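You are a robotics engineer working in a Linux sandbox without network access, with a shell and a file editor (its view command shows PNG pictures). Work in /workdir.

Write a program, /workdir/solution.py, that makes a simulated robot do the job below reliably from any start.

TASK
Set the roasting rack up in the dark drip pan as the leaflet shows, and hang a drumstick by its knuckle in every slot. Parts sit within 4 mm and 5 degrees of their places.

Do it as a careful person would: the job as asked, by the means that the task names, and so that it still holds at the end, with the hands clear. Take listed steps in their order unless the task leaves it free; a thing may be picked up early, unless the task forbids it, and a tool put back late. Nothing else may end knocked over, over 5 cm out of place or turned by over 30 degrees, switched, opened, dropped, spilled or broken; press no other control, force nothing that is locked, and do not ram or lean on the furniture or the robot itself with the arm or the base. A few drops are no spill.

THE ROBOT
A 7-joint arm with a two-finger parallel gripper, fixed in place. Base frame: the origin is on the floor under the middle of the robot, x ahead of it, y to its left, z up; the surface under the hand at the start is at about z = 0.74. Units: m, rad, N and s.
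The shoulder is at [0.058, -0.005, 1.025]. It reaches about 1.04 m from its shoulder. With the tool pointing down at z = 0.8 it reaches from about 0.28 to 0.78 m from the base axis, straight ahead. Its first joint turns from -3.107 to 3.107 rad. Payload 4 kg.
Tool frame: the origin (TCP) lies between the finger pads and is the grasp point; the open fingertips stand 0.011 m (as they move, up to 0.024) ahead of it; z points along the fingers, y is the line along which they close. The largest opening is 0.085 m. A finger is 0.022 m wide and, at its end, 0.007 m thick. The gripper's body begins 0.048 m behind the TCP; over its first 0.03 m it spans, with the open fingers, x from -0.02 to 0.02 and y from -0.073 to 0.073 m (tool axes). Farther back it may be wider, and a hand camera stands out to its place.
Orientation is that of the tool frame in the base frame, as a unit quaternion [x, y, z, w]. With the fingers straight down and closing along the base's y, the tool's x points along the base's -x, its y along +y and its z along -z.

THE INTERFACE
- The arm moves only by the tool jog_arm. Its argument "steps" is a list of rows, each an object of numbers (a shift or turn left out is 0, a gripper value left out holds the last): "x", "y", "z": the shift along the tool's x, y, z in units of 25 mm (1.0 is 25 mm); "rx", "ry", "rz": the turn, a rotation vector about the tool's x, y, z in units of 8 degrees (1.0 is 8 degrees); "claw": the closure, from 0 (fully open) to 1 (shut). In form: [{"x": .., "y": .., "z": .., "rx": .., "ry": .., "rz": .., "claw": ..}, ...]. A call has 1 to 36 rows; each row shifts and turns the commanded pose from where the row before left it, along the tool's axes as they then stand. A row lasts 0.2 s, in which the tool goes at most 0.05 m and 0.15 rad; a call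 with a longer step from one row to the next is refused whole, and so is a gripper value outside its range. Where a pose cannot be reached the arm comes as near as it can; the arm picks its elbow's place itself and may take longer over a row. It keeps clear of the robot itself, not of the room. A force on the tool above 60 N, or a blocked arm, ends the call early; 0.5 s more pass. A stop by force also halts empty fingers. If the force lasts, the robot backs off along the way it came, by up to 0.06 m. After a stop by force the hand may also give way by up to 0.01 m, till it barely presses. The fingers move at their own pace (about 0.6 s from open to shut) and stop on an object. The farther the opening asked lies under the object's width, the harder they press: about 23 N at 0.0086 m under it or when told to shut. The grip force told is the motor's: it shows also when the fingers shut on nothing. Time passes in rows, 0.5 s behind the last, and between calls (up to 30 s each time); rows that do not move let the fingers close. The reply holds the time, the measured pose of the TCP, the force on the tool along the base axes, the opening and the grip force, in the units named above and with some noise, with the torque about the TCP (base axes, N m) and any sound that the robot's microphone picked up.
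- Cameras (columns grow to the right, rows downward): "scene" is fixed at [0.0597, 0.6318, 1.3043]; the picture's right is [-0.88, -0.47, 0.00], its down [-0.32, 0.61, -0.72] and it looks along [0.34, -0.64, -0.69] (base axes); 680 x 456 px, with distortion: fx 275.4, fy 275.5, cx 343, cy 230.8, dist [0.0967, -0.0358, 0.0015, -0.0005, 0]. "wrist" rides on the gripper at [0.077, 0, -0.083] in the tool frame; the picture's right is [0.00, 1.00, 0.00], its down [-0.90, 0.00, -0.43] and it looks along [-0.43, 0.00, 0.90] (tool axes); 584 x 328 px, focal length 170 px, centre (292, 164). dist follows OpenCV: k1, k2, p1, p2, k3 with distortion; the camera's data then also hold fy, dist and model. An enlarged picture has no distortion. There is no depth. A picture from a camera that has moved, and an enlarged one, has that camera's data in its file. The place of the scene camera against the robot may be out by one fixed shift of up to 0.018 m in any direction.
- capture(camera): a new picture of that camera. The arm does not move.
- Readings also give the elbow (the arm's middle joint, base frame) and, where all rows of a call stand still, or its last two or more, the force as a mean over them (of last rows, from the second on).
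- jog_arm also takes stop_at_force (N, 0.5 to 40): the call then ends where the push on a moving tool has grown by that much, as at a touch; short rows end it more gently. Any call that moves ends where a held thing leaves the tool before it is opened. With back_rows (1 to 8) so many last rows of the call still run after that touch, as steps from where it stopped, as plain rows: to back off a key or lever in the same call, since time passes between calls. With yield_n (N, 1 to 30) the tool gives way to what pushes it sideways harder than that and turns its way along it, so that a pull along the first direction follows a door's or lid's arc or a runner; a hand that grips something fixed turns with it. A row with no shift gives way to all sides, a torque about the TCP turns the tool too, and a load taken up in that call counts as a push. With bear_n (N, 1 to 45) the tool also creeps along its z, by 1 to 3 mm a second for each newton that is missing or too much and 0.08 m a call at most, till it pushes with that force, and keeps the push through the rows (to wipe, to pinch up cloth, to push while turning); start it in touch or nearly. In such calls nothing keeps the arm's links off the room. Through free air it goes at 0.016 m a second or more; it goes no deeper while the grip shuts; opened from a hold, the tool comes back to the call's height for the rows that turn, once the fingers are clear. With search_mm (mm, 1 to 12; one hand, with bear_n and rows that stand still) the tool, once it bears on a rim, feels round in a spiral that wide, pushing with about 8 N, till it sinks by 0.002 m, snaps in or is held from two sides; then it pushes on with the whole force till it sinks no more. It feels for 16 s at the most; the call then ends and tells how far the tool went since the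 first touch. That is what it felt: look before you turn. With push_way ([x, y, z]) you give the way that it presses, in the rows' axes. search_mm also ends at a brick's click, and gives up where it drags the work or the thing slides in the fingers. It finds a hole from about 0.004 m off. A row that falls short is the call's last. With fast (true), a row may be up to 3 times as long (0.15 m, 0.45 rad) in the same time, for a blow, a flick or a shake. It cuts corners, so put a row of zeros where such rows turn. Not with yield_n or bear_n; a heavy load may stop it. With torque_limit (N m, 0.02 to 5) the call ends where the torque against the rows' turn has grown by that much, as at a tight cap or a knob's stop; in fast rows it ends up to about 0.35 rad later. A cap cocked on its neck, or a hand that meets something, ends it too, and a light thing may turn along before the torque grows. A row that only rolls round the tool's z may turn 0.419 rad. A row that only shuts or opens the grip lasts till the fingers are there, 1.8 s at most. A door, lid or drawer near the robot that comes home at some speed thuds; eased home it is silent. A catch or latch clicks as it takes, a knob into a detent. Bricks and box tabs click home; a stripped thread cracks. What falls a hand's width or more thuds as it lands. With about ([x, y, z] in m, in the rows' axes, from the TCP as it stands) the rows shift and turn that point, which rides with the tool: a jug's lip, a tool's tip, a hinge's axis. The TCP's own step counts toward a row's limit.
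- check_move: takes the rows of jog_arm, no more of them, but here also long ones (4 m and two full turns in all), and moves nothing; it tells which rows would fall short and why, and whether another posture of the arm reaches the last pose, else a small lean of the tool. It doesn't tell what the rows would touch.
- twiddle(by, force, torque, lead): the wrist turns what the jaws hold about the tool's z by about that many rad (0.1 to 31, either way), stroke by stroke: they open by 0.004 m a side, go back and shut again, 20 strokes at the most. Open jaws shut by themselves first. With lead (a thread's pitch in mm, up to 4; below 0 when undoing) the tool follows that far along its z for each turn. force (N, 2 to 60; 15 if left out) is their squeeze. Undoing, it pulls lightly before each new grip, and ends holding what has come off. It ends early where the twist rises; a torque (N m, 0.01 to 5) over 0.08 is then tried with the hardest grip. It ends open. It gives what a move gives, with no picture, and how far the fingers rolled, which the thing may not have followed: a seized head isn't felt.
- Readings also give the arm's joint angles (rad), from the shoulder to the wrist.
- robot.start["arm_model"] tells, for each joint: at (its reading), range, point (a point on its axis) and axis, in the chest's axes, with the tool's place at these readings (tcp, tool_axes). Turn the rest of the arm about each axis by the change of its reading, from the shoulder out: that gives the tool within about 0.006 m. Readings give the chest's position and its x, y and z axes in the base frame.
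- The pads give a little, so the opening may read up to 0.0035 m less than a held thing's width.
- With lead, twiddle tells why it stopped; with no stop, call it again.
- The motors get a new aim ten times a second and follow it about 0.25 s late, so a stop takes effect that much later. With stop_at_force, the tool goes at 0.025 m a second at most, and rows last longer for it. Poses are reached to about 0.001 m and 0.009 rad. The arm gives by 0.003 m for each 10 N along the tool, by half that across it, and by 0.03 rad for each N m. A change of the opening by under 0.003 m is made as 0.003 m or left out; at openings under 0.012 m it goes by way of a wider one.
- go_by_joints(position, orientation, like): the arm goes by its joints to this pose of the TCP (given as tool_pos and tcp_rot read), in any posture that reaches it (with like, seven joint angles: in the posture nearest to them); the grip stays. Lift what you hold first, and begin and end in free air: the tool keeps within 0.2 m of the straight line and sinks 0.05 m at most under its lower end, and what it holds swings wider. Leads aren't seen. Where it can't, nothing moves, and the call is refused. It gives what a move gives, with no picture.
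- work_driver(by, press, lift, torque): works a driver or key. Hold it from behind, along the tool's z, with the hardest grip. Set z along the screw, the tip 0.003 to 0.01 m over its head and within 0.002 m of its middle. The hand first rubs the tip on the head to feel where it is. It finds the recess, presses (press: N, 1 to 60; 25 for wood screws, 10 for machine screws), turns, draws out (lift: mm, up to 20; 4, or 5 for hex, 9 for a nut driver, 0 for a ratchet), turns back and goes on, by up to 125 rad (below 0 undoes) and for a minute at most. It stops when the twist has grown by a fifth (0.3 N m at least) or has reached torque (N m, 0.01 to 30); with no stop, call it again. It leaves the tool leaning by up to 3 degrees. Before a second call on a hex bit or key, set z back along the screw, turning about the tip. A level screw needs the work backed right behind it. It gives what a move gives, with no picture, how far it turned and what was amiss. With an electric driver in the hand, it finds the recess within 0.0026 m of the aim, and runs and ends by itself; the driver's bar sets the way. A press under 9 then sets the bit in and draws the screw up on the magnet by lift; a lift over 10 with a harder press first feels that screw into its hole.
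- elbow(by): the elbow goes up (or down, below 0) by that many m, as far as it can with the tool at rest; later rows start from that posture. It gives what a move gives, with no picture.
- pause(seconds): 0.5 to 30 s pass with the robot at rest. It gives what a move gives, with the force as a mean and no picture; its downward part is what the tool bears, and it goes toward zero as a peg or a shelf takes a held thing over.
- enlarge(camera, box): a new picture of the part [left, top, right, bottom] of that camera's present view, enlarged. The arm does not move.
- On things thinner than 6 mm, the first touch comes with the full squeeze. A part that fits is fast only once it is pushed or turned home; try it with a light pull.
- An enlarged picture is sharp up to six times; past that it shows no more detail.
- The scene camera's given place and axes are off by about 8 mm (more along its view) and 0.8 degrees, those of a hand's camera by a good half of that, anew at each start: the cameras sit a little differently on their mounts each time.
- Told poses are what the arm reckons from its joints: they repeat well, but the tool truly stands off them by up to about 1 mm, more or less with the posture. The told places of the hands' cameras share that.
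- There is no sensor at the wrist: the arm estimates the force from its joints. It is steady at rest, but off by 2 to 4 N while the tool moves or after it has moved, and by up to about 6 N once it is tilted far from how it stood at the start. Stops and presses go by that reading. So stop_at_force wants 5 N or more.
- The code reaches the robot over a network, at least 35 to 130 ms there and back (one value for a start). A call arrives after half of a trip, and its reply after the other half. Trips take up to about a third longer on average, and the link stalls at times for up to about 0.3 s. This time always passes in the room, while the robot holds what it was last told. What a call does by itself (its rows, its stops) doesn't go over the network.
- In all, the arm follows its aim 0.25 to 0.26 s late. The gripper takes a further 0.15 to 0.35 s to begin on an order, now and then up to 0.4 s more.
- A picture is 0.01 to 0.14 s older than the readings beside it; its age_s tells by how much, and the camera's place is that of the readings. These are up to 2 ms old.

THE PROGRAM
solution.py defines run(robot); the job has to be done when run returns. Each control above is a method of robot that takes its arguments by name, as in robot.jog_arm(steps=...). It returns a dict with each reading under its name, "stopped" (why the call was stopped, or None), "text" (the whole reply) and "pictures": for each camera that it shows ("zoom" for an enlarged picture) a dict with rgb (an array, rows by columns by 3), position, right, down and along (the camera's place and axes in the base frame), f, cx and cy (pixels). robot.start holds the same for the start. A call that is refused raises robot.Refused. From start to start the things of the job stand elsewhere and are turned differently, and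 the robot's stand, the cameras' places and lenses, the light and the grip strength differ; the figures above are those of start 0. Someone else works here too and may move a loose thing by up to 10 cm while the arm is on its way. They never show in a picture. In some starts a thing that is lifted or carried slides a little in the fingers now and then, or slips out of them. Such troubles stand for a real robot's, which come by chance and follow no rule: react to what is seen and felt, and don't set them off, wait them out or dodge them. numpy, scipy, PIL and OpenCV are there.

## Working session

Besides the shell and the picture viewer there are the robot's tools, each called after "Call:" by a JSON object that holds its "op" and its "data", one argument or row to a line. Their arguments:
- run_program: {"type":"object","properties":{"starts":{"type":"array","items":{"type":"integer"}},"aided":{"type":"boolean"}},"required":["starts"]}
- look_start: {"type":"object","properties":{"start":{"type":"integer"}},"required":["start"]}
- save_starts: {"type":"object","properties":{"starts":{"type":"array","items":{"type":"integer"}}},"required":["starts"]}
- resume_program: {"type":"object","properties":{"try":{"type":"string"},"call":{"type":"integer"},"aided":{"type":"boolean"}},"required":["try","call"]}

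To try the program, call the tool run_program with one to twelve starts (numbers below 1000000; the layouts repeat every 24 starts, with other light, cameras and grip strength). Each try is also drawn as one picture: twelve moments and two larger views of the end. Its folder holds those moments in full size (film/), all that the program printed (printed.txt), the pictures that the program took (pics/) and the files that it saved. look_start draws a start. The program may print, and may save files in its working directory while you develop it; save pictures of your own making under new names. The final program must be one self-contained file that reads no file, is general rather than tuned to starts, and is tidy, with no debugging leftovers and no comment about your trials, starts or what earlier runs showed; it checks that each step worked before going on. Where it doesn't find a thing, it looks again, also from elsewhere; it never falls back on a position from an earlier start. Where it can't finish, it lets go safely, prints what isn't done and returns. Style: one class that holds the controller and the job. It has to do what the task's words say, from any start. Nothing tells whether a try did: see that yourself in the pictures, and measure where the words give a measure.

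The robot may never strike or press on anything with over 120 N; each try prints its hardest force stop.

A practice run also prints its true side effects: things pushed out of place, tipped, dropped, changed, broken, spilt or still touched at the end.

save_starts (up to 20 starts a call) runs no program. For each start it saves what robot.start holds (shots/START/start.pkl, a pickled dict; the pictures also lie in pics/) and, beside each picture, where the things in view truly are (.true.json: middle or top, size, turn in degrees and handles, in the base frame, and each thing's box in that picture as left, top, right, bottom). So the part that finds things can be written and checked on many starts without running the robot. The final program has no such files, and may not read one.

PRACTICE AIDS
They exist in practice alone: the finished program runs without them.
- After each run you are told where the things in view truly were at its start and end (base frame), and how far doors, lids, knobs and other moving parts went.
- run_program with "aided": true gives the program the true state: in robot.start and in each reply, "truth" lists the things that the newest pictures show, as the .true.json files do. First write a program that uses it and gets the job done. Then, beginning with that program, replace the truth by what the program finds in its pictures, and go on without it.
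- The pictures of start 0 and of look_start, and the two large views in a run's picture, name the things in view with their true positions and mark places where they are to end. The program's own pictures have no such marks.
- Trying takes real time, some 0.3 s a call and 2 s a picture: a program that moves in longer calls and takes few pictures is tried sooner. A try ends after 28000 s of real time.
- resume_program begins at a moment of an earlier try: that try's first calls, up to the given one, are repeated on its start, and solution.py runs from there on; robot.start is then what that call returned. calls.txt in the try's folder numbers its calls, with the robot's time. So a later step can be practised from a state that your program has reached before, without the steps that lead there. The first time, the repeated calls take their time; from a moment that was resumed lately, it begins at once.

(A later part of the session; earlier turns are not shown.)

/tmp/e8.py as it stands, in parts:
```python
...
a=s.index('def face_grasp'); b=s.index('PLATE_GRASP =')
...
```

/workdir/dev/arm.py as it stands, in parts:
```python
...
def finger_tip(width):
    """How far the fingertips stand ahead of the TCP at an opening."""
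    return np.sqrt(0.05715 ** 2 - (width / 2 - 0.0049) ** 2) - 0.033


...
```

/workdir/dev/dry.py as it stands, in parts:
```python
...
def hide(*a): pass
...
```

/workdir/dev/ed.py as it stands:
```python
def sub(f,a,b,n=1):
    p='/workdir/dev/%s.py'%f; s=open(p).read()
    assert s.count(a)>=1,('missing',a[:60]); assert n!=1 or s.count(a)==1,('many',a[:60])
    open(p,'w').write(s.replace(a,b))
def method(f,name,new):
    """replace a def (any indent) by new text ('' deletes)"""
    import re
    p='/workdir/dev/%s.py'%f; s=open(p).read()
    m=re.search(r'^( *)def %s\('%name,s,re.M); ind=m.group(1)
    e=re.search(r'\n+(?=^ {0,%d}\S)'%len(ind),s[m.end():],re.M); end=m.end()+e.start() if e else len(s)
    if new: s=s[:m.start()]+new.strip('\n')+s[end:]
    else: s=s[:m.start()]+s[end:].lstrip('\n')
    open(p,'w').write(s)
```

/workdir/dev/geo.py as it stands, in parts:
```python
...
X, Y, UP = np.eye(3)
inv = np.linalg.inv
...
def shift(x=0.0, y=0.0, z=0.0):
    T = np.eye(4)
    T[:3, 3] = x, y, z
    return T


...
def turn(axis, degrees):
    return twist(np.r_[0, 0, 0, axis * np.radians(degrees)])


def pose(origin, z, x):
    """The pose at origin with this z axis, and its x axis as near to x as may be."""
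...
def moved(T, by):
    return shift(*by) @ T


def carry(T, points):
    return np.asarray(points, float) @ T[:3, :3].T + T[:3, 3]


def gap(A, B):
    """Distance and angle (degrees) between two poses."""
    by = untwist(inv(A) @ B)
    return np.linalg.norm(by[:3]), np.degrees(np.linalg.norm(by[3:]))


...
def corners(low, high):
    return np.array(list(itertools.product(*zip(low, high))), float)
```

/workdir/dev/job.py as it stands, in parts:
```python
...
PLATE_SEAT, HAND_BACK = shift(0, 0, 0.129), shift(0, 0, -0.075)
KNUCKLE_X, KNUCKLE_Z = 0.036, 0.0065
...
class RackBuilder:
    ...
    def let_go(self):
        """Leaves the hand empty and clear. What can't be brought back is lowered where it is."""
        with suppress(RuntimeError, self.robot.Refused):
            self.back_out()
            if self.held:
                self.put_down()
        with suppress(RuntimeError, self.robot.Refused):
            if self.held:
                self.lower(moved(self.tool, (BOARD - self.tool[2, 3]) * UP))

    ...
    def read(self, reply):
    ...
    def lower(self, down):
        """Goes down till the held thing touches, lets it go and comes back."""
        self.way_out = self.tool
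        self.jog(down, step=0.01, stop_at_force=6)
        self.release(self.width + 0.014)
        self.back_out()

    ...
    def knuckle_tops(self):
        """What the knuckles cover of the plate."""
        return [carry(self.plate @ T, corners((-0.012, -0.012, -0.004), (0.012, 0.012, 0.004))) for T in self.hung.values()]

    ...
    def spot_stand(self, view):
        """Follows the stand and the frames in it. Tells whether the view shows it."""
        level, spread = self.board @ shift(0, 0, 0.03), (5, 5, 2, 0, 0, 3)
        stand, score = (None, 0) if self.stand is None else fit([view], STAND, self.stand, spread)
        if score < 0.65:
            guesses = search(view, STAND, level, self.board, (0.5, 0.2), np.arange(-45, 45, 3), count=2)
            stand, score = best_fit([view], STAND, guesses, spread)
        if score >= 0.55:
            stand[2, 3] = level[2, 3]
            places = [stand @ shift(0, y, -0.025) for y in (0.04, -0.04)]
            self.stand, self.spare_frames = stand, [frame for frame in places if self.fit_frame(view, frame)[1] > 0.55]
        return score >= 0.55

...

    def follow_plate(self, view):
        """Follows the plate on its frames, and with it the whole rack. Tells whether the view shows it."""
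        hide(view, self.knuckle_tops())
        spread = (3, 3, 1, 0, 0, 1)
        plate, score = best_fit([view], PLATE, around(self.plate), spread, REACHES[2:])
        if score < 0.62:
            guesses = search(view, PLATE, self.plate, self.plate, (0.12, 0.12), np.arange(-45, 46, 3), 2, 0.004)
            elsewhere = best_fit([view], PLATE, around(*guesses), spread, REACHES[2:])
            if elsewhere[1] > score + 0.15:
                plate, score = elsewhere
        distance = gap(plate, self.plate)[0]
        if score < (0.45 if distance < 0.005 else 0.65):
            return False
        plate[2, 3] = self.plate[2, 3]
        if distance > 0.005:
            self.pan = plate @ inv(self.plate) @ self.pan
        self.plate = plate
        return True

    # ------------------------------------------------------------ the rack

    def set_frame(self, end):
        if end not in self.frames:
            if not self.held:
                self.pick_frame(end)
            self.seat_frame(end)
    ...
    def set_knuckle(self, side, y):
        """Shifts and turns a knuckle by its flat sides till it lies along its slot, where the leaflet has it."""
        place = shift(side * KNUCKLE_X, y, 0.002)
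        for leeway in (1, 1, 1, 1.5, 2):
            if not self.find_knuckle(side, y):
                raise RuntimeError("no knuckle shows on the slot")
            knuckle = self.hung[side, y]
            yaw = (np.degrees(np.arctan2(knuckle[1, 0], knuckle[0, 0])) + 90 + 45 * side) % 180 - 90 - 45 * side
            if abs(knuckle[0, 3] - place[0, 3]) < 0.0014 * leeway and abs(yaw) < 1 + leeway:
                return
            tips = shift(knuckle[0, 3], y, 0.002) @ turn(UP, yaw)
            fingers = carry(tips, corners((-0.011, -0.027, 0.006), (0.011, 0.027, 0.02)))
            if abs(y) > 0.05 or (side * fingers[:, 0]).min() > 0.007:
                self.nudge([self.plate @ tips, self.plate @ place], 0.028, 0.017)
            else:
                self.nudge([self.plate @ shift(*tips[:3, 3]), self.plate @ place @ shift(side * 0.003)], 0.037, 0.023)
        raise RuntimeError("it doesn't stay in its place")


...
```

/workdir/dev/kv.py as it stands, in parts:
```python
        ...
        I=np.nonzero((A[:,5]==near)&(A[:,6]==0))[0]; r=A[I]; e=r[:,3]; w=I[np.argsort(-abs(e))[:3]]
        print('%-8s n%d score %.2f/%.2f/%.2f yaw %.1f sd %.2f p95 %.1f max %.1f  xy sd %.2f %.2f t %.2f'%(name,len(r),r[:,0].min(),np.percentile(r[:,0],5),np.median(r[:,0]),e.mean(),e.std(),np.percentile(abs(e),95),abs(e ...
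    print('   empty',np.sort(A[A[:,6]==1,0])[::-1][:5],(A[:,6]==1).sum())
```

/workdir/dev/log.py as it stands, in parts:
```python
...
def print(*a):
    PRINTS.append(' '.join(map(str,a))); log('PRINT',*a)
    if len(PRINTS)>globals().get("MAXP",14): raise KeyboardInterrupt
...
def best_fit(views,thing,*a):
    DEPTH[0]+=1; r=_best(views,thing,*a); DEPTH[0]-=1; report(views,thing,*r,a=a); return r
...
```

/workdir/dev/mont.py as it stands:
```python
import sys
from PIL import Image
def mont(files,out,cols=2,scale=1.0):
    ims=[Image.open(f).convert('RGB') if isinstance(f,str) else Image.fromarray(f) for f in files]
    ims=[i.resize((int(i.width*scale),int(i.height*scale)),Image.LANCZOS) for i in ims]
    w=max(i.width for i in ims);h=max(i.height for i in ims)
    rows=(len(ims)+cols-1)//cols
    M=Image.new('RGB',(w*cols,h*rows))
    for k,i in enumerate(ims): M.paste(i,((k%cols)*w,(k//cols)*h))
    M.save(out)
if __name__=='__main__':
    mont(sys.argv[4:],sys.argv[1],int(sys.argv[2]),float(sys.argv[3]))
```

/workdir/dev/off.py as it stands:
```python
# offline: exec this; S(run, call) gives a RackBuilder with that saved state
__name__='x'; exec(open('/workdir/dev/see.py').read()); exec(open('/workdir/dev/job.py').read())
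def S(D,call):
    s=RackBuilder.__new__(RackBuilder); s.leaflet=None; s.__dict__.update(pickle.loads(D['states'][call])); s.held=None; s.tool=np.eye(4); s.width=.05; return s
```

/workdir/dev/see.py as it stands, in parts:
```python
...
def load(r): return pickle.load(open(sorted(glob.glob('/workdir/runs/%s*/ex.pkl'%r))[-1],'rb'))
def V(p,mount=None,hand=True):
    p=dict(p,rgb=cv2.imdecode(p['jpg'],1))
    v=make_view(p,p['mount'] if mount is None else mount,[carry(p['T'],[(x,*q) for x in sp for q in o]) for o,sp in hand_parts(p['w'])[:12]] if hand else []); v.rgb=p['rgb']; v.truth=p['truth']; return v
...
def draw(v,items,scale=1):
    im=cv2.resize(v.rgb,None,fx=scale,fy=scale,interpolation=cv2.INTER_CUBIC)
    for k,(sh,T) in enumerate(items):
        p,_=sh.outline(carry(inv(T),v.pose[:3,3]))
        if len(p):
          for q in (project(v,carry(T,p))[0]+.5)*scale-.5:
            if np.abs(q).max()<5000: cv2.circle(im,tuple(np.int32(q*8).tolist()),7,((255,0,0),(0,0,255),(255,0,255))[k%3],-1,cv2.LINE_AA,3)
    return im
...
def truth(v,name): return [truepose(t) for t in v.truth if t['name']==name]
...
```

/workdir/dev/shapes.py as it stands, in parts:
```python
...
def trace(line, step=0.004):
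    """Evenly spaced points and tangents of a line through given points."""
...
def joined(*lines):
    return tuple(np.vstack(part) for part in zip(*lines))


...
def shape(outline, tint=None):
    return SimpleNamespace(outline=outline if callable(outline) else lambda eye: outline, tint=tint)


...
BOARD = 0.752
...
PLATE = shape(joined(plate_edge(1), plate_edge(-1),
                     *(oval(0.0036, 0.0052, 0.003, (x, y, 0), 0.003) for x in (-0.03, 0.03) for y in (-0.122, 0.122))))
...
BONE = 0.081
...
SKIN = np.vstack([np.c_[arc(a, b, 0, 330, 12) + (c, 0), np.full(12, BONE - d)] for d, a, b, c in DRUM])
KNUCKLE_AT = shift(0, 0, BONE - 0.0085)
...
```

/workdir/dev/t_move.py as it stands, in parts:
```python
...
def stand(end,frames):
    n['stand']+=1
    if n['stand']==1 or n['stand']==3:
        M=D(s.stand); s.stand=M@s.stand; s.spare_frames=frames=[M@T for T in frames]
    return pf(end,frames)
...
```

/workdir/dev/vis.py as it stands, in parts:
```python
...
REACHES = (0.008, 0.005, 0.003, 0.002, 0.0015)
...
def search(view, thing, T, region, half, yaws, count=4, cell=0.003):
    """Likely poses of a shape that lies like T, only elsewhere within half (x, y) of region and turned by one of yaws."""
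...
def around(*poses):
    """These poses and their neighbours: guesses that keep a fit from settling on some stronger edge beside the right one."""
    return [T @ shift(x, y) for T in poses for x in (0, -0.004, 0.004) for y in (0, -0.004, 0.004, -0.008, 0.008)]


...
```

View /workdir/m1.png

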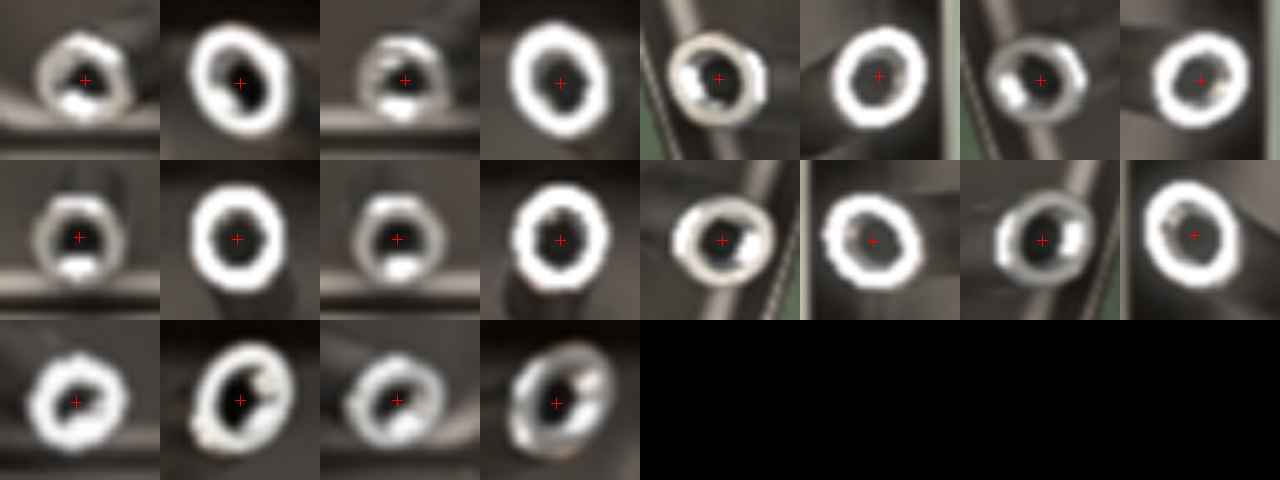

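```bash
cd /workdir; cat > /tmp/h0.py <<'E'
exec(open('/workdir/dev/off.py').read())
C=[]
for f in sorted(glob.glob('/workdir/runs/*/ex.pkl')):
    r=f.split('/')[-2]
    if int(r[:3])<44: continue
    D=pickle.load(open(f,'rb')); F=D['fits']; n=0
    for i,(k,nm,T,s) in enumerate(F):
        if nm=='STICK' and D['pics'][k]['who']=='aim_at_slot' and i+1<len(F) and F[i+1][:2]==(k,'PLATE'):
            p=D['pics'][k]; st=pickle.loads(D['states'][max(c for c in D['states'] if c<=p['call'])])
            if p['truth'] and any('plate' in t['name'] for t in p['truth']): C.append((r,k,p,T,st['plate'],st['hung']))
pickle.dump(C,open('/tmp/H.pkl','wb')); print(len(C))
E
python /tmp/h0.py
cat > /tmp/h1.py <<'E'
exec(open('/workdir/dev/off.py').read())
C=pickle.load(open('/tmp/H.pkl','rb'))
import time
def test(name,fn):
    R=[];t=time.time()
    for r,k,p,T,plate,hung in C:
        v=V(p); hide(v,[carry(T,SKIN)]+[carry(plate@K,corners((-0.012,-0.012,-0.004),(0.012,0.012,0.004))) for K in hung.values()])
        tp=truth(v,'slotted steel plate')[0]; ts=min(truth(v,'chicken drumstick'),key=lambda A:gap(A,T)[0])
        if tp[:3,1]@plate[:3,1]<0: tp=tp@turn(UP,180)
        if gap(tp,plate)[0]>.006: continue
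        A,s=fn(v,plate,hung); A=A.copy()
        if name=='old': A[2,3]=plate[2,3]
        kn=carry(T,KNUCKLE_AT[:3,3]); tk=kn+(ts@shift(0,0,BONE-.0615))[:3,3]-(T@shift(0,0,BONE-.0615))[:3,3]
        e=(kn-tk)-(A[:3,3]-tp[:3,3]); e=plate[:3,:3].T@e*1000; e[0]*=np.sign(carry(inv(plate),kn)[0])
        R.append([r=='047_start123',s,*e,(A[2,3]-plate[2,3])*1000])
    R=np.array(R); a=R[R[:,0]==0,1:]; b=R[R[:,0]==1,1:]
    print(name,len(a),'t %.2f'%((time.time()-t)/len(C)),'score',np.percentile(a[:,0],[0,1,5,50]),'mean',a[:,1:].mean(0),'sd',a[:,1:].std(0),'max',np.abs(a[:,1:]).max(0)); print('    123: score',np.sort(b[:,0]),'mean',b[:,1:].mean(0),'sd',b[:,1:].std(0),flush=True)
if len(sys.argv)<2:
  test('old',lambda v,P,h:best_fit([v],PLATE,around(P),(3,3,1,0,0,1),REACHES[2:]))
  test('z3',lambda v,P,h:best_fit([v],PLATE,around(P),(3,3,3,0,0,1),REACHES[2:]))
  test('z3g',lambda v,P,h:best_fit([v],PLATE,around(P)+[P@shift(0,0,z) for z in(-.003,.003)],(3,3,3,0,0,1),REACHES[2:]))
E
python /tmp/h1.py
```

```text
158
old 143 t 0.06 score [0.57 0.58 0.61 0.78] mean [-0.79  0.4  -0.13  0.  ] sd [1.39 0.79 0.93 0.  ] max [10.21  6.13  4.44  0.  ]
    123: score [0.3  0.35 0.36 0.39 0.44 0.44 0.46 0.47 0.47 0.52 0.52 0.52 0.53 0.54 0.55] mean [2.72 1.47 2.44 0.  ] sd [1.7  2.69 0.6  0.  ]
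z3 143 t 0.06 score [0.57 0.58 0.61 0.78] mean [-0.87  0.36 -0.49  0.36] sd [1.41 0.81 0.92 0.51] max [10.61  6.23  5.5   1.75]
    123: score [0.31 0.34 0.36 0.45 0.47 0.49 0.51 0.52 0.52 0.53 0.54 0.55 0.57 0.57 0.59] mean [1.46 0.95 0.75 1.68] sd [1.68 2.26 0.79 0.49]
z3g 143 t 0.07 score [0.57 0.58 0.63 0.78] mean [-0.94  0.35 -0.52  0.39] sd [1.41 0.82 0.91 0.56] max [10.69  6.34  5.53  2.7 ]
    123: score [0.62 0.63 0.64 0.65 0.65 0.66 0.66 0.67 0.68 0.68 0.68 0.7  0.7  0.7  0.75] mean [-1.01 -0.2  -0.75  3.19] sd [1.06 0.3  0.52 0.17]
```

```bash
cd /workdir; cat > /tmp/f1.py <<'E'
exec(open('/workdir/dev/off.py').read())
ims=[]
for r in ['047_start123','047_start125','047_start127']:
    D=load(r); mount=D['pics'][12]['mount']
    for k in (3,8):
        p=D['pics'][k]; v=V(p,mount,False); w=p['w']; h=w/2; tip=finger_tip(w)
        pts=joined(*(trace([(0.011,s*h,tip-.0375),(0.011,s*h,tip),(0.011,s*(h+.007),tip),(0.011,s*(h+.007),tip-.0375)],.003) for s in(1,-1)))
        im=draw(v,[(shape(pts),p['T'])],4); ims.append(im[640:1312,640:1700]); print(w)
mont(ims,'/workdir/m1.png',2,1)
E
python /tmp/f1.py
```

```text
0.0851
0.0851
0.0853
0.0853
0.0852
0.0852
```

View /workdir/m1.png

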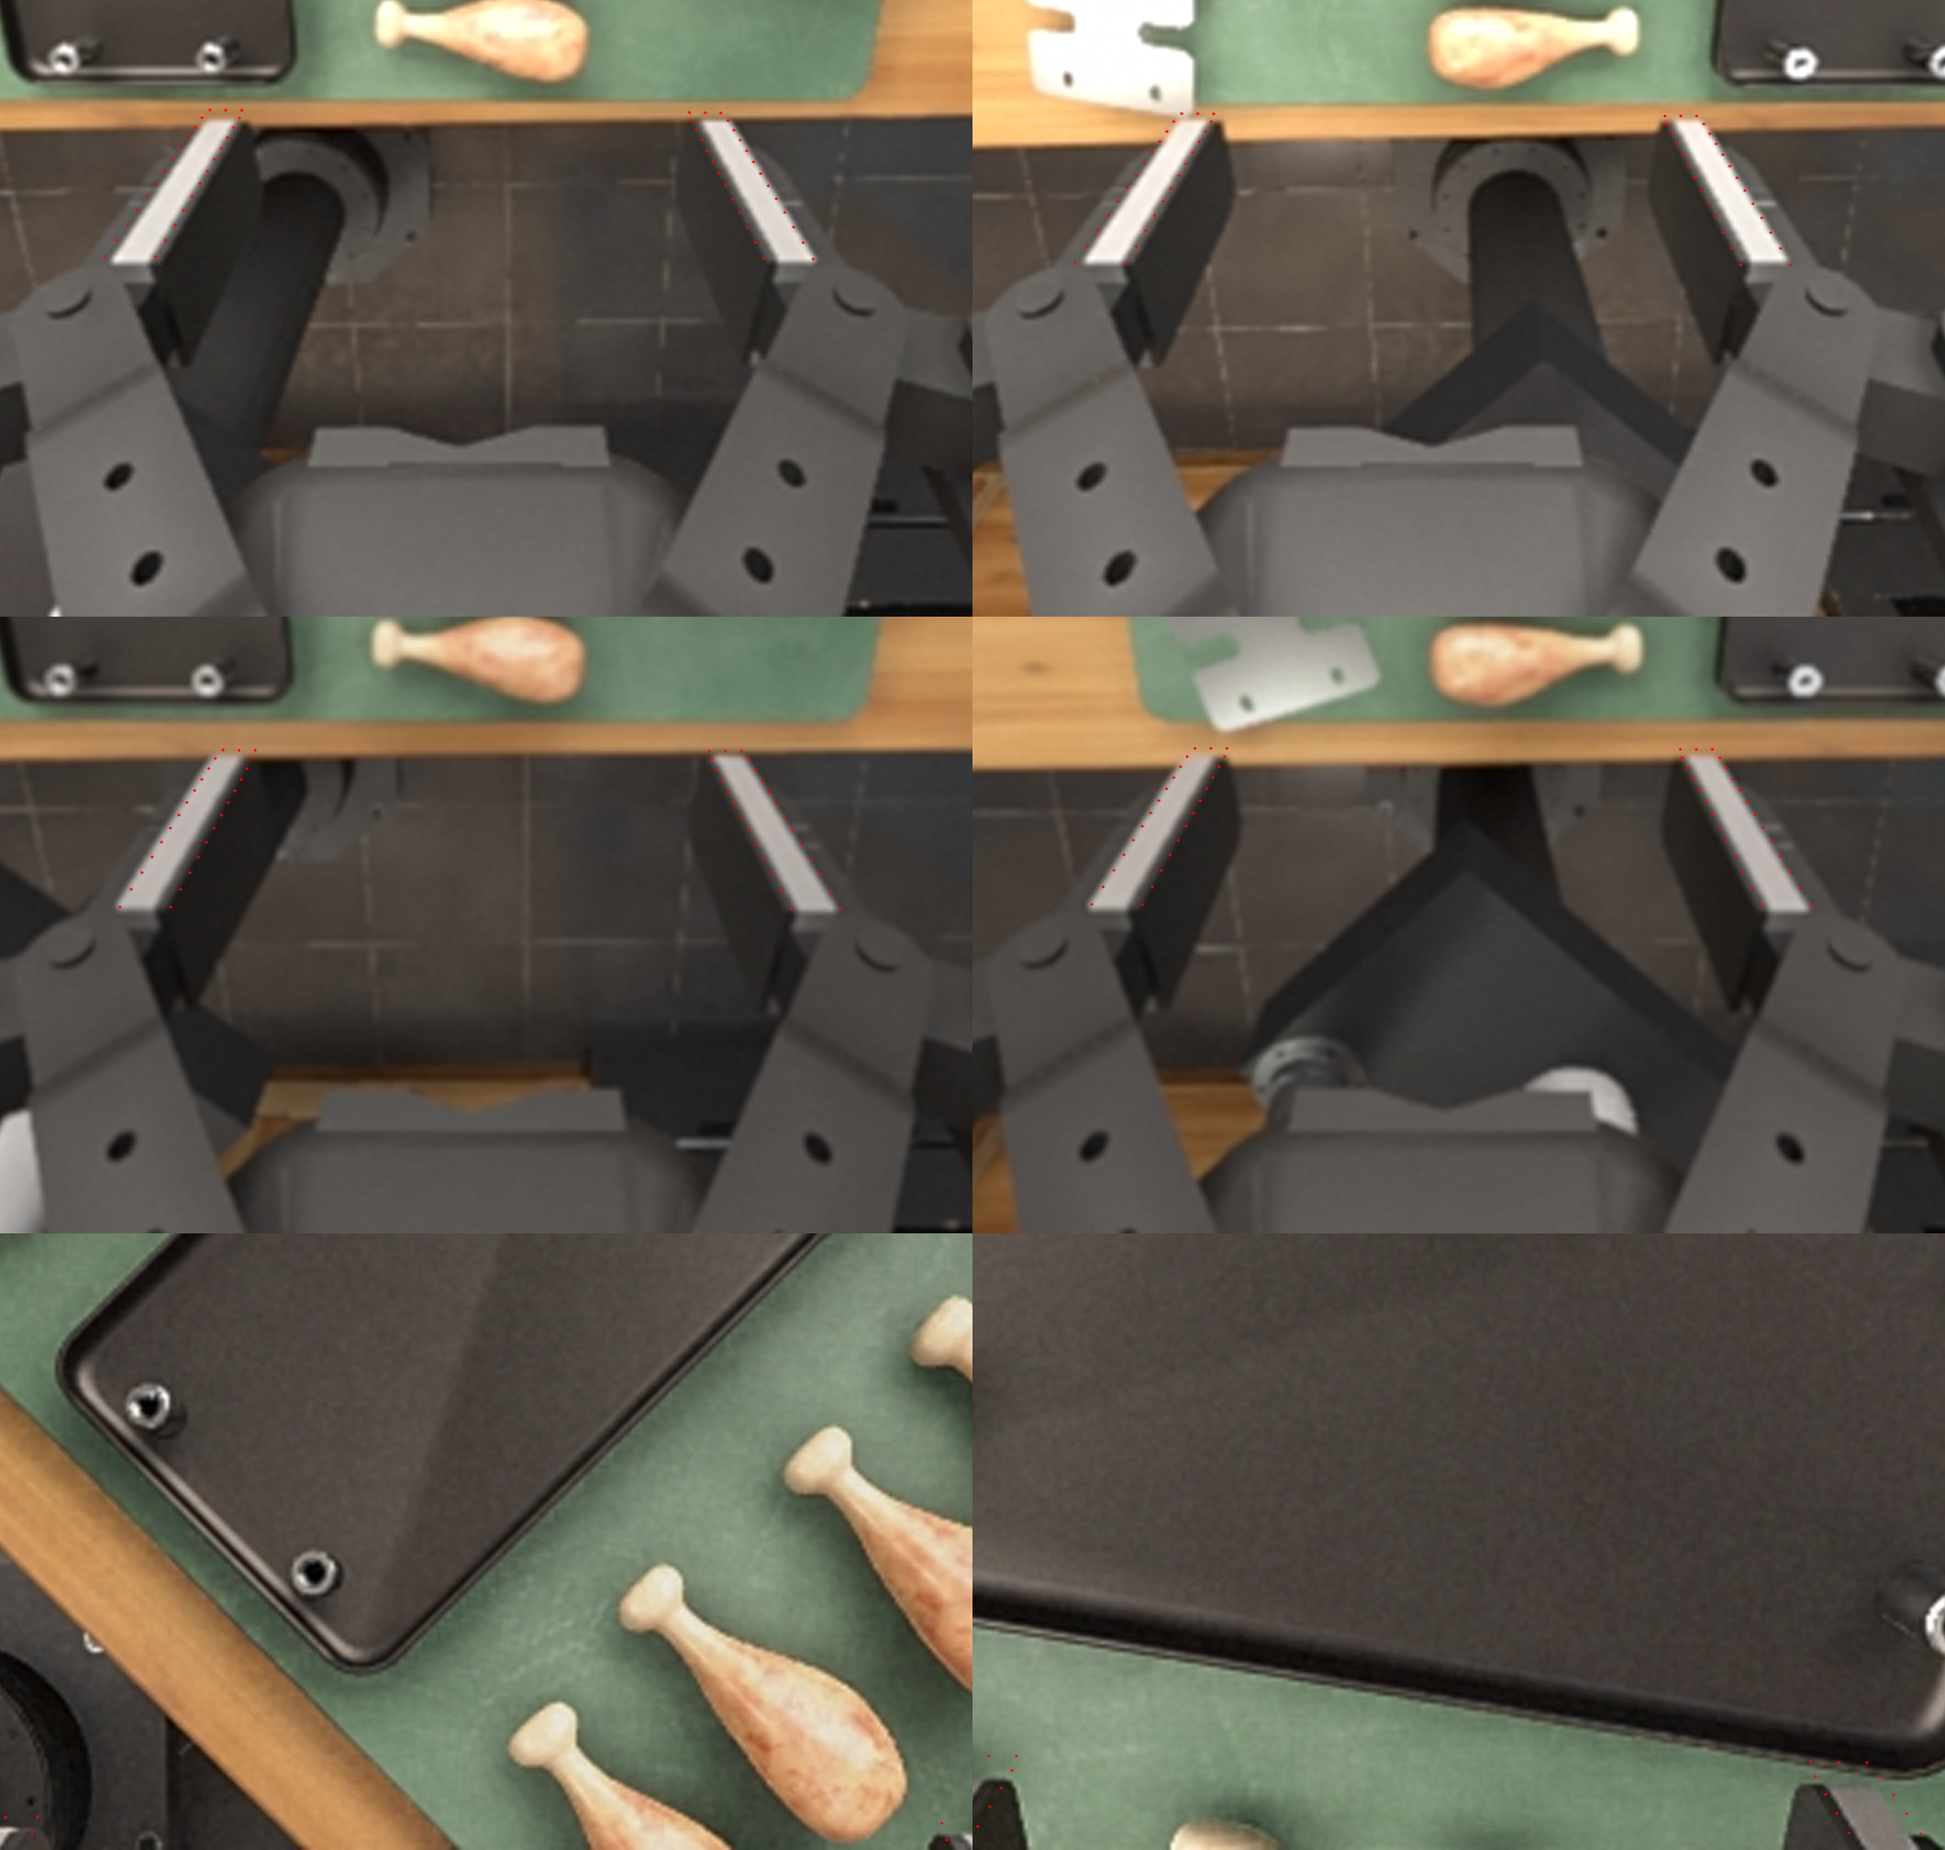

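```bash
cd /workdir; cat > /tmp/h2.py <<'E'
exec(open('/workdir/dev/off.py').read())
for f in sorted(glob.glob('/workdir/runs/*/ex.pkl')):
    r=f.split('/')[-2]
    if int(r[:3])<44: continue
    D=pickle.load(open(f,'rb')); F=D['fits']; R=[]; H=[]
    for k in sorted({k for k,nm,T,s in F if nm=='PLATE'}):
        p=D['pics'][k]
        if p['who'] not in('views','aim_at_slot') or not p['truth']: continue
        cs=[c for c in D['states'] if c<=p['call']]; st=pickle.loads(D['states'][max(cs)]); plate=st['plate']
        if not st['built']: continue
        v=V(p); hide(v,[carry(plate@K,corners((-0.012,-0.012,-0.004),(0.012,0.012,0.004))) for K in st['hung'].values()]+[carry(T,SKIN) for j,nm,T,s in F if j==k and nm=='STICK'])
        A,s=best_fit([v],PLATE,around(plate)+[plate@shift(0,0,z) for z in(-.003,.003)],(3,3,3,0,0,1),REACHES[2:])
        if s>.5: (R if p['who']=='views' else H).append([s,(A[2,3]-.881)*1000])
    if R: R=np.array(R); H=np.array(H); print(r,len(R),'top: score min %.2f z mean %.1f sd %.1f range %.1f %.1f'%(R[:,0].min(),R[:,1].mean(),R[:,1].std(),R[:,1].min(),R[:,1].max()),'| low view z',H[:,1].round(1),flush=True)
E
python /tmp/h2.py
```

```text
044_start103 37 top: score min 0.89 z mean 1.2 sd 0.2 range 0.7 1.7 | low view z [0.6 0.6 0.3 0.3 0.5 0.2 0.3 0.2]
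044_start105 39 top: score min 0.89 z mean 1.1 sd 0.3 range 0.6 1.6 | low view z [0.2 0.2 0.4 0.4 0.6 0.5 0.4 0.6 0.3 0.7]
044_start106 34 top: score min 0.87 z mean 1.4 sd 0.3 range 0.8 1.9 | low view z [-0.4  0.6 -1.  -0.9  0.2  0.5  0.9  0.5  1.2]
044_start107 59 top: score min 0.90 z mean 1.1 sd 0.2 range 0.6 1.8 | low view z [1.5 1.2 1.  1.  1.  1.  1.  1.5 1.1]
044_start75 39 top: score min 0.89 z mean 1.2 sd 0.4 range 0.5 1.8 | low view z [0.5 1.  1.2 0.7 1.  1.4 0.8 1.7 0.8]
044_start82 41 top: score min 0.90 z mean 0.9 sd 0.2 range 0.4 1.4 | low view z [ 0.1  0.1 -0.6 -0.2 -0.3  0.1  0.2  0.1  0.4]
045_start107 2 top: score min 0.96 z mean 1.2 sd 0.1 range 1.1 1.3 | low view z [1.4]
046_start120 34 top: score min 0.85 z mean 1.2 sd 0.3 range 0.4 2.2 | low view z [ 0.3  0.5  0.1 -0.3  1.   0.7  0.3  1. ]
046_start121 27 top: score min 0.93 z mean 1.0 sd 0.2 range 0.5 1.3 | low view z [0.8 0.5 0.2 0.4 0.3 0.4 0.3 0.9]
046_start122 32 top: score min 0.87 z mean 1.5 sd 0.3 range 1.0 2.0 | low view z [ 1.2  1.3  1.5  2.7 -0.6  0.2  0.3 -1.1]
046_start124 28 top: score min 0.87 z mean 1.0 sd 0.2 range 0.5 1.4 | low view z [ 0.2  0.5  0.5  0.1 -0.1  0.2  0.1  0.9]
047_start123 35 top: score min 0.91 z mean 1.4 sd 0.4 range 0.7 2.1 | low view z [3.  2.9 3.2 3.3 3.2 2.9 3.  2.9 2.7 3.  3.  2.8 3.3 3.1 3. ]
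047_start125 27 top: score min 0.89 z mean 0.9 sd 0.3 range 0.2 1.5 | low view z [-0.2  0.  -0.1  0.7 -0.3 -0.3 -0.6 -0.4]
047_start126 30 top: score min 0.90 z mean 0.4 sd 0.3 range -0.5 0.8 | low view z [-0.2  0.7  0.  -0.1  0.2  0.3  0.2  0.2]
047_start127 29 top: score min 0.92 z mean 1.3 sd 0.2 range 0.9 1.7 | low view z [1.  0.2 0.1 0.  0.4 0.3 0.6 0.9]
047_start128 26 top: score min 0.88 z mean 1.3 sd 0.3 range 0.9 2.0 | low view z [0.8 0.6 1.  0.5 0.1 0.4 0.1 0.4]
047_start129 27 top: score min 0.91 z mean 0.8 sd 0.3 range 0.4 1.4 | low view z [ 0.9  0.4  0.8  0.2  0.2  0.4  0.3 -0.2]
047_start130 29 top: score min 0.91 z mean 1.2 sd 0.3 range 0.0 1.7 | low view z [ 0.7 -0.6  0.1 -0.5 -0.2 -0.3 -0.1  1. ]
047_start131 35 top: score min 0.91 z mean 0.7 sd 0.3 range 0.2 1.3 | low view z [ 0.4  0.8  0.  -0.6  0.  -0.3 -0.5  0. ]
```

```bash
cd /workdir; python - <<'E'
import sys; sys.path.insert(0,'/workdir/dev')
from ed import *
method('job','follow_plate','''
    def follow_plate(self, view):
        """Follows the plate on its frames, and with it the whole rack. Tells whether the view shows it.

        The plate keeps the height at which it shows, since that makes up for how far the arm stands off its told pose.
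        """
        def best_near(*poses):
            guesses = around(*poses) + [moved(T, z * UP) for T in poses for z in (-0.003, 0.003)]
            return best_fit([view], PLATE, guesses, (3, 3, 3, 0, 0, 1), REACHES[2:])

        hide(view, self.knuckle_tops())
        expected = at_height(self.plate, BOARD + PLATE_SEAT[2, 3])
        plate, score = best_near(expected)
        if score < 0.62:
            elsewhere = best_near(*search(view, PLATE, expected, expected, (0.12, 0.12), np.arange(-45, 46, 3), 2, 0.004))
            if elsewhere[1] > score + 0.15:
                plate, score = elsewhere
        stayed = np.linalg.norm((plate - expected)[:2, 3]) < 0.005
        if score < (0.45 if stayed else 0.65):
            return False
        if not stayed:
            self.pan = at_height(plate @ inv(expected) @ self.pan, BOARD)
        self.plate = plate
        return True
''')
sub('geo','''def carry(T, points):''','''def at_height(T, z):
    return moved(T, (z - T[2, 3]) * UP)


def carry(T, points):''')
sub('job','''self.lower(moved(self.tool, (BOARD - self.tool[2, 3]) * UP))''','''self.lower(at_height(self.tool, BOARD))''')
sub('job','''            stand[2, 3] = level[2, 3]
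''','''            stand = at_height(stand, level[2, 3])
''')
sub('job','''place = shift(side * KNUCKLE_X, y, 0.002)''','''place = shift(side * KNUCKLE_X, y, 0.001)''')
sub('job','''tips = shift(knuckle[0, 3], y, 0.002) @ turn(UP, yaw)''','''tips = shift(knuckle[0, 3], *place[1:3, 3]) @ turn(UP, yaw)''')
E
grep -n "" runs/047_start131/log.txt | awk '/set_knuckle \[1.0, -0.028\]/{c++} c>=1' | head -60 | cut -c1-140
```

```text
219:set_knuckle [1.0, -0.028] t=642 call=371
220:    fit 93 PLATE follow_plate 0.98 [ 1.  -1.5  1.   0.   0.  -0.4] 
221:    fit 94 KNUCKLE see_knuckle 0.84 [ 1.5  0.9  0.4  0.   0.  -1.1] 
222:nudge [0.028, 0.017] t=652 call=377
223:    pinch w 21.8 F 23.2
224:    fit 95 PLATE follow_plate 0.94 [ 1.2 -1.5  0.9  0.   0.  -0.4] 
225:    fit 96 KNUCKLE see_knuckle 0.92 [ 1.3 -1.5  0.4  0.   0.   0.7] 
226:nudge [0.028, 0.017] t=670 call=388
227:    pinch w 21.8 F 24.0
228:    fit 97 PLATE follow_plate 0.97 [ 1.1 -1.7  1.2  0.   0.  -0.3] 
229:    fit 98 KNUCKLE see_knuckle 0.89 [ 1.  -1.1  0.4  0.   0.  -0.7] 
230:nudge [0.028, 0.017] t=690 call=399
231:    pinch w 21.1 F 25.2
232:    fit 99 PLATE follow_plate 0.96 [ 0.9 -1.7  1.   0.   0.  -0.3] 
233:    fit 100 KNUCKLE see_knuckle 0.84 [ 0.6 -1.8  0.4  0.   0.  -2.3] 
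234:nudge [0.028, 0.017] t=709 call=410
235:    pinch w 21.1 F 25.4
236:    fit 101 PLATE follow_plate 0.96 [ 0.8 -1.3  1.   0.   0.  -0.4] 
237:    fit 102 KNUCKLE see_knuckle 0.78 [ 1.2 -2.   0.4  0.   0.  -3. ] 
238:nudge [0.028, 0.017] t=728 call=421
239:    pinch w 21.1 F 25.7
240:PRINT Trouble with a drumstick: it doesn't stay in its place
241:recover [] t=743 call=429
242:    fit 103 PLATE follow_plate 0.96 [ 0.5 -1.2  1.5  0.   0.  -0.2] 
243:    fit 104 KNUCKLE see_knuckle 0.66 [-0.2 -2.2  0.4  0.   0.  -4.6] 
244:    fit 105 KNUCKLE see_knuckle 0.86 [-0.7 -1.6  0.4  0.   0.   0. ] 
245:    fit 106 KNUCKLE see_knuckle 0.95 [-0.3 -1.2  0.4  0.   0.   1.5] 
246:    fit 107 KNUCKLE see_knuckle 0.81 [ 0.5 -0.9  0.4  0.   0.  -1.7] 
247:    fit 108 KNUCKLE see_knuckle 0.79 [ 0.3 -2.1  0.4  0.   0.   2.4] 
248:    fit 109 KNUCKLE see_knuckle 1.00 [ 0.4 -1.3  0.4  0.   0.   0.4] 
249:    fit 110 KNUCKLE see_knuckle 0.59 [-0.3 -0.5  0.4  0.   0.  -4.6] 
250:    fit 112 PLATE follow_plate 0.92 [ 0.9 -1.6  1.2  0.   0.  -0.3] 
251:    fit 113 KNUCKLE see_knuckle 0.75 [ 0.9 -0.7  0.4  0.   0.   3.1] 
252:    knuckles -1,84:35.7/1 -1,28:35.4/-1 -1,-28:36.6/0 -1,-84:35.1/-1 1,84:36.0/-0 1,28:36.2/-0 1,-28:35.7/8
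253:hang [1.0, -0.028] t=759 call=442
254:hang [1.0, -0.084] t=759 call=442
255:    pick [ 215. -112.   20.] handy lean 14 spare 8.9
256:    sticks 114 1 true 1 [0]
257:    took w 40.6 F 33.1
258:    fit 115 STICK measure_stick 0.92 [ 2.  -1.6 -1.7  1.4 -0.6  0.4] 
259:    inhand [ 0.5 -2.3 -0.6 -6.3 -0.2  0.4]
260:    plan tilt 22 roll -1 m 0.19
261:    fit 116 STICK measure_stick 0.94 [ 0.5 -1.7 -1.1 -0.4  2.5 -0.1] 
262:    inhand [ 1.4 -2.8  0.3 -7.7 -0.7  1. ]
263:    fit 116 PLATE follow_plate 0.83 [ 1.1 -1.7  0.5  0.   0.  -0.5] 
264:    plan tilt 19 roll -1 m 0.19
265:    fit 117 STICK measure_stick 0.94 [ 0.5 -1.1 -0.8  0.9  2.8 -0.6] 
266:    inhand [ 1.3 -1.9  0.4 -6.7 -0.5  1.1]
267:set_knuckle [1.0, -0.084] t=789 call=461
268:    fit 118 PLATE follow_plate 0.92 [ 1.  -1.4  1.   0.   0.  -0.3] 
269:    fit 119 KNUCKLE see_knuckle 0.86 [ 1.8  0.9  0.4  0.   0.  -0.4] 
270:nudge [0.028, 0.017] t=797 call=466
271:    pinch w 21.8 F 27.1
272:    fit 120 PLATE follow_plate 0.90 [ 0.8 -1.6  0.9  0.   0.  -0.3] 
273:    fit 121 KNUCKLE see_knuckle 0.95 [ 0.5 -1.6  0.4  0.   0.  -0.9] 
274:set_knuckle [1.0, 0.084] t=814 call=477
275:    fit 122 PLATE follow_plate 0.97 [ 1.3 -1.3  0.6  0.   0.  -0.2] 
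276:    fit 123 KNUCKLE see_knuckle 0.97 [ 0.9 -1.5  0.4  0.   0.  -0.4] 
277:set_knuckle [1.0, 0.028] t=816 call=480
278:    fit 124 PLATE follow_plate 0.95 [ 0.8 -1.6  0.9  0.   0.  -0.4] 
```

```bash
cd /workdir; cat > /tmp/k1.py <<'E'
exec(open('/workdir/dev/off.py').read())
D=load('047_start131')
for k in range(93,149):
    p=D['pics'][k]; Ks=[T for j,n,T,s in D['fits'] if j==k and n=='KNUCKLE']
    if not Ks: continue
    P=[T for j,n,T,s in D['fits'] if j<=k and n=='PLATE'][-1]; K=inv(P)@Ks[-1]
    if abs(K[0,3]-.036)>.012 or abs(K[1,3]+.028)>.01: continue
    t=min([t for t in p['truth'] if t['name']=='chicken drumstick'],key=lambda t:np.linalg.norm(np.subtract(t['centre'],Ks[-1][:3,3])[:2]))
    print(k,'seen',K[:2,3]*1000,'yaw %.1f'%((np.degrees(np.arctan2(K[1,0],K[0,0]))+90)%180-90),'true',carry(inv(P),t['centre'])*1000,t['yaw'],t['tilt'],'plate yaw %.1f'%np.degrees(np.arctan2(P[1,0],P[0,0])))
E
python /tmp/k1.py; python dev/see.py 047_start131 3 1 94 96 98 100 102 113; tail -42 runs/047_start131/log.txt | cut -c1-130
```

```text
94 seen [ 40.7 -28. ] yaw 69.6 true [ 40.21 -26.5  -46.89] -154.0 0 plate yaw -45.4
96 seen [ 36.63 -28.52] yaw 4.9 true [ 35.03 -27.26 -46.89] -43.0 0 plate yaw -45.4
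98 seen [ 35.47 -29.06] yaw -5.8 true [ 34.43 -27.8  -46.89] -49.0 0 plate yaw -45.3
100 seen [ 36.03 -28.43] yaw 6.7 true [ 35.27 -27.14 -46.89] -42.0 0 plate yaw -45.3
102 seen [ 36.11 -29.01] yaw -8.2 true [ 34.73 -26.72 -46.89] -49.0 0 plate yaw -45.4
110 seen [ 34.47 -28.76] yaw -1.0 true [ 34.91 -28.34 -46.89] -41.0 0 plate yaw -45.2
113 seen [ 35.68 -28.33] yaw 8.4 true [ 34.61 -27.84 -46.89] -41.0 0 plate yaw -45.3
127 seen [ 35.71 -28.66] yaw 8.4 true [ 34.65 -27.94 -46.89] -41.0 0 plate yaw -45.4
129 seen [ 35.91 -29.19] yaw -8.6 true [ 35.29 -27.46 -46.89] -50.0 0 plate yaw -45.4
131 seen [ 36.27 -27.89] yaw 7.8 true [ 34.69 -26.73 -46.89] -42.0 0 plate yaw -45.4
133 seen [ 36.86 -28.06] yaw 0.4 true [ 35.41 -27.1  -46.89] -49.0 0 plate yaw -45.4
147 seen [ 35.68 -28.29] yaw -9.7 true [ 35.81 -27.9  -46.89] -49.0 0 plate yaw -45.2
set_knuckle [1.0, 0.028] t=816 call=480
    fit 124 PLATE follow_plate 0.95 [ 0.8 -1.6  0.9  0.   0.  -0.4] 
    fit 125 KNUCKLE see_knuckle 0.92 [ 0.5 -1.6  0.4  0.   0.  -0.8] 
set_knuckle [1.0, -0.028] t=818 call=483
    fit 126 PLATE follow_plate 0.91 [ 0.9 -1.5  1.1  0.   0.  -0.4] 
    fit 127 KNUCKLE see_knuckle 0.70 [ 0.9 -1.4  0.4  0.   0.  -1.8] 
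nudge [0.028, 0.017] t=819 call=486
    pinch w 21.1 F 25.6
    fit 128 PLATE follow_plate 0.92 [ 1.  -1.3  1.2  0.   0.  -0.4] 
    fit 129 KNUCKLE see_knuckle 0.76 [ 0.4 -1.5  0.4  0.   0.  -2.9] 
nudge [0.028, 0.017] t=838 call=497
    pinch w 21.1 F 25.1
    fit 130 PLATE follow_plate 0.95 [ 0.8 -1.3  1.2  0.   0.  -0.4] 
    fit 131 KNUCKLE see_knuckle 0.78 [ 1.4 -1.5  0.4  0.   0.   2.7] 
nudge [0.028, 0.017] t=858 call=508
    pinch w 21.1 F 25.3
    fit 132 PLATE follow_plate 0.94 [ 0.8 -1.6  0.9  0.   0.  -0.4] 
    fit 133 KNUCKLE see_knuckle 0.71 [ 1.5 -0.9  0.4  0.   0.   4.2] 
set_knuckle [1.0, -0.084] t=877 call=519
    fit 134 PLATE follow_plate 0.90 [ 1.2 -1.9  0.7  0.   0.  -0.4] 
    fit 135 KNUCKLE see_knuckle 0.97 [ 0.8 -1.7  0.4  0.   0.  -1.2] 
centre_plate [] t=878 call=522
    fit 137 PLATE check_plate 0.93 [ 0.9 -1.7  1.2 -0.1  0.1 -0.3] 
    fit 137 RIM check_plate 0.86 [ 0.8 -2.  -0.1  0.   0.   0. ] 
    plate off [ 0.1  1.7  0.8 -0.1  0.1 -0.3]
nudge [0.022, 0.008] t=903 call=531
    pinch w 12.2 F 25.7
    fit 139 PLATE check_plate 0.92 [ 0.6 -1.3  1.  -0.1  0.1 -0.2] 
    fit 139 RIM check_plate 0.90 [ 0.8 -1.8 -0.1  0.   0.  -0. ] 
    plate off [-0.2  0.6  0.6 -0.1  0.1 -0.1]
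    fit 140 PLATE follow_plate 0.91 [ 0.3 -1.   1.5  0.   0.  -0.2] 
    fit 141 KNUCKLE see_knuckle 0.71 [ 0.6 -2.1  0.4  0.   0.  -4.1] 
    fit 142 KNUCKLE see_knuckle 0.86 [ 0.4 -0.6  0.4  0.   0.   0.2] 
    fit 143 KNUCKLE see_knuckle 0.97 [ 0.2 -1.7  0.4  0.   0.   0.3] 
    fit 144 KNUCKLE see_knuckle 0.81 [-0.1 -1.   0.4  0.   0.   2.5] 
    fit 145 KNUCKLE see_knuckle 0.78 [-0.  -1.9  0.4  0.   0.   1.8] 
    fit 146 KNUCKLE see_knuckle 1.00 [ 0.1 -1.1  0.4  0.   0.   1.2] 
    fit 147 KNUCKLE see_knuckle 0.67 [ 0.2 -0.9  0.4  0.   0.  -2.1] 
    fit 148 KNUCKLE see_knuckle 0.81 [ 0.2 -0.2  0.4  0.   0.  -4. ] 
    knuckles -1,84:35.7/1 -1,28:35.4/-1 -1,-28:36.6/0 -1,-84:35.1/-1 1,84:36.0/-0 1,28:36.4/-0 1,-28:36.9/0 1,-84:35.7/-1
PRINT Done: the rack stands and eight drumsticks hang in it.
END t=946 calls=558 pics=149 real=1637 cpu=68
```

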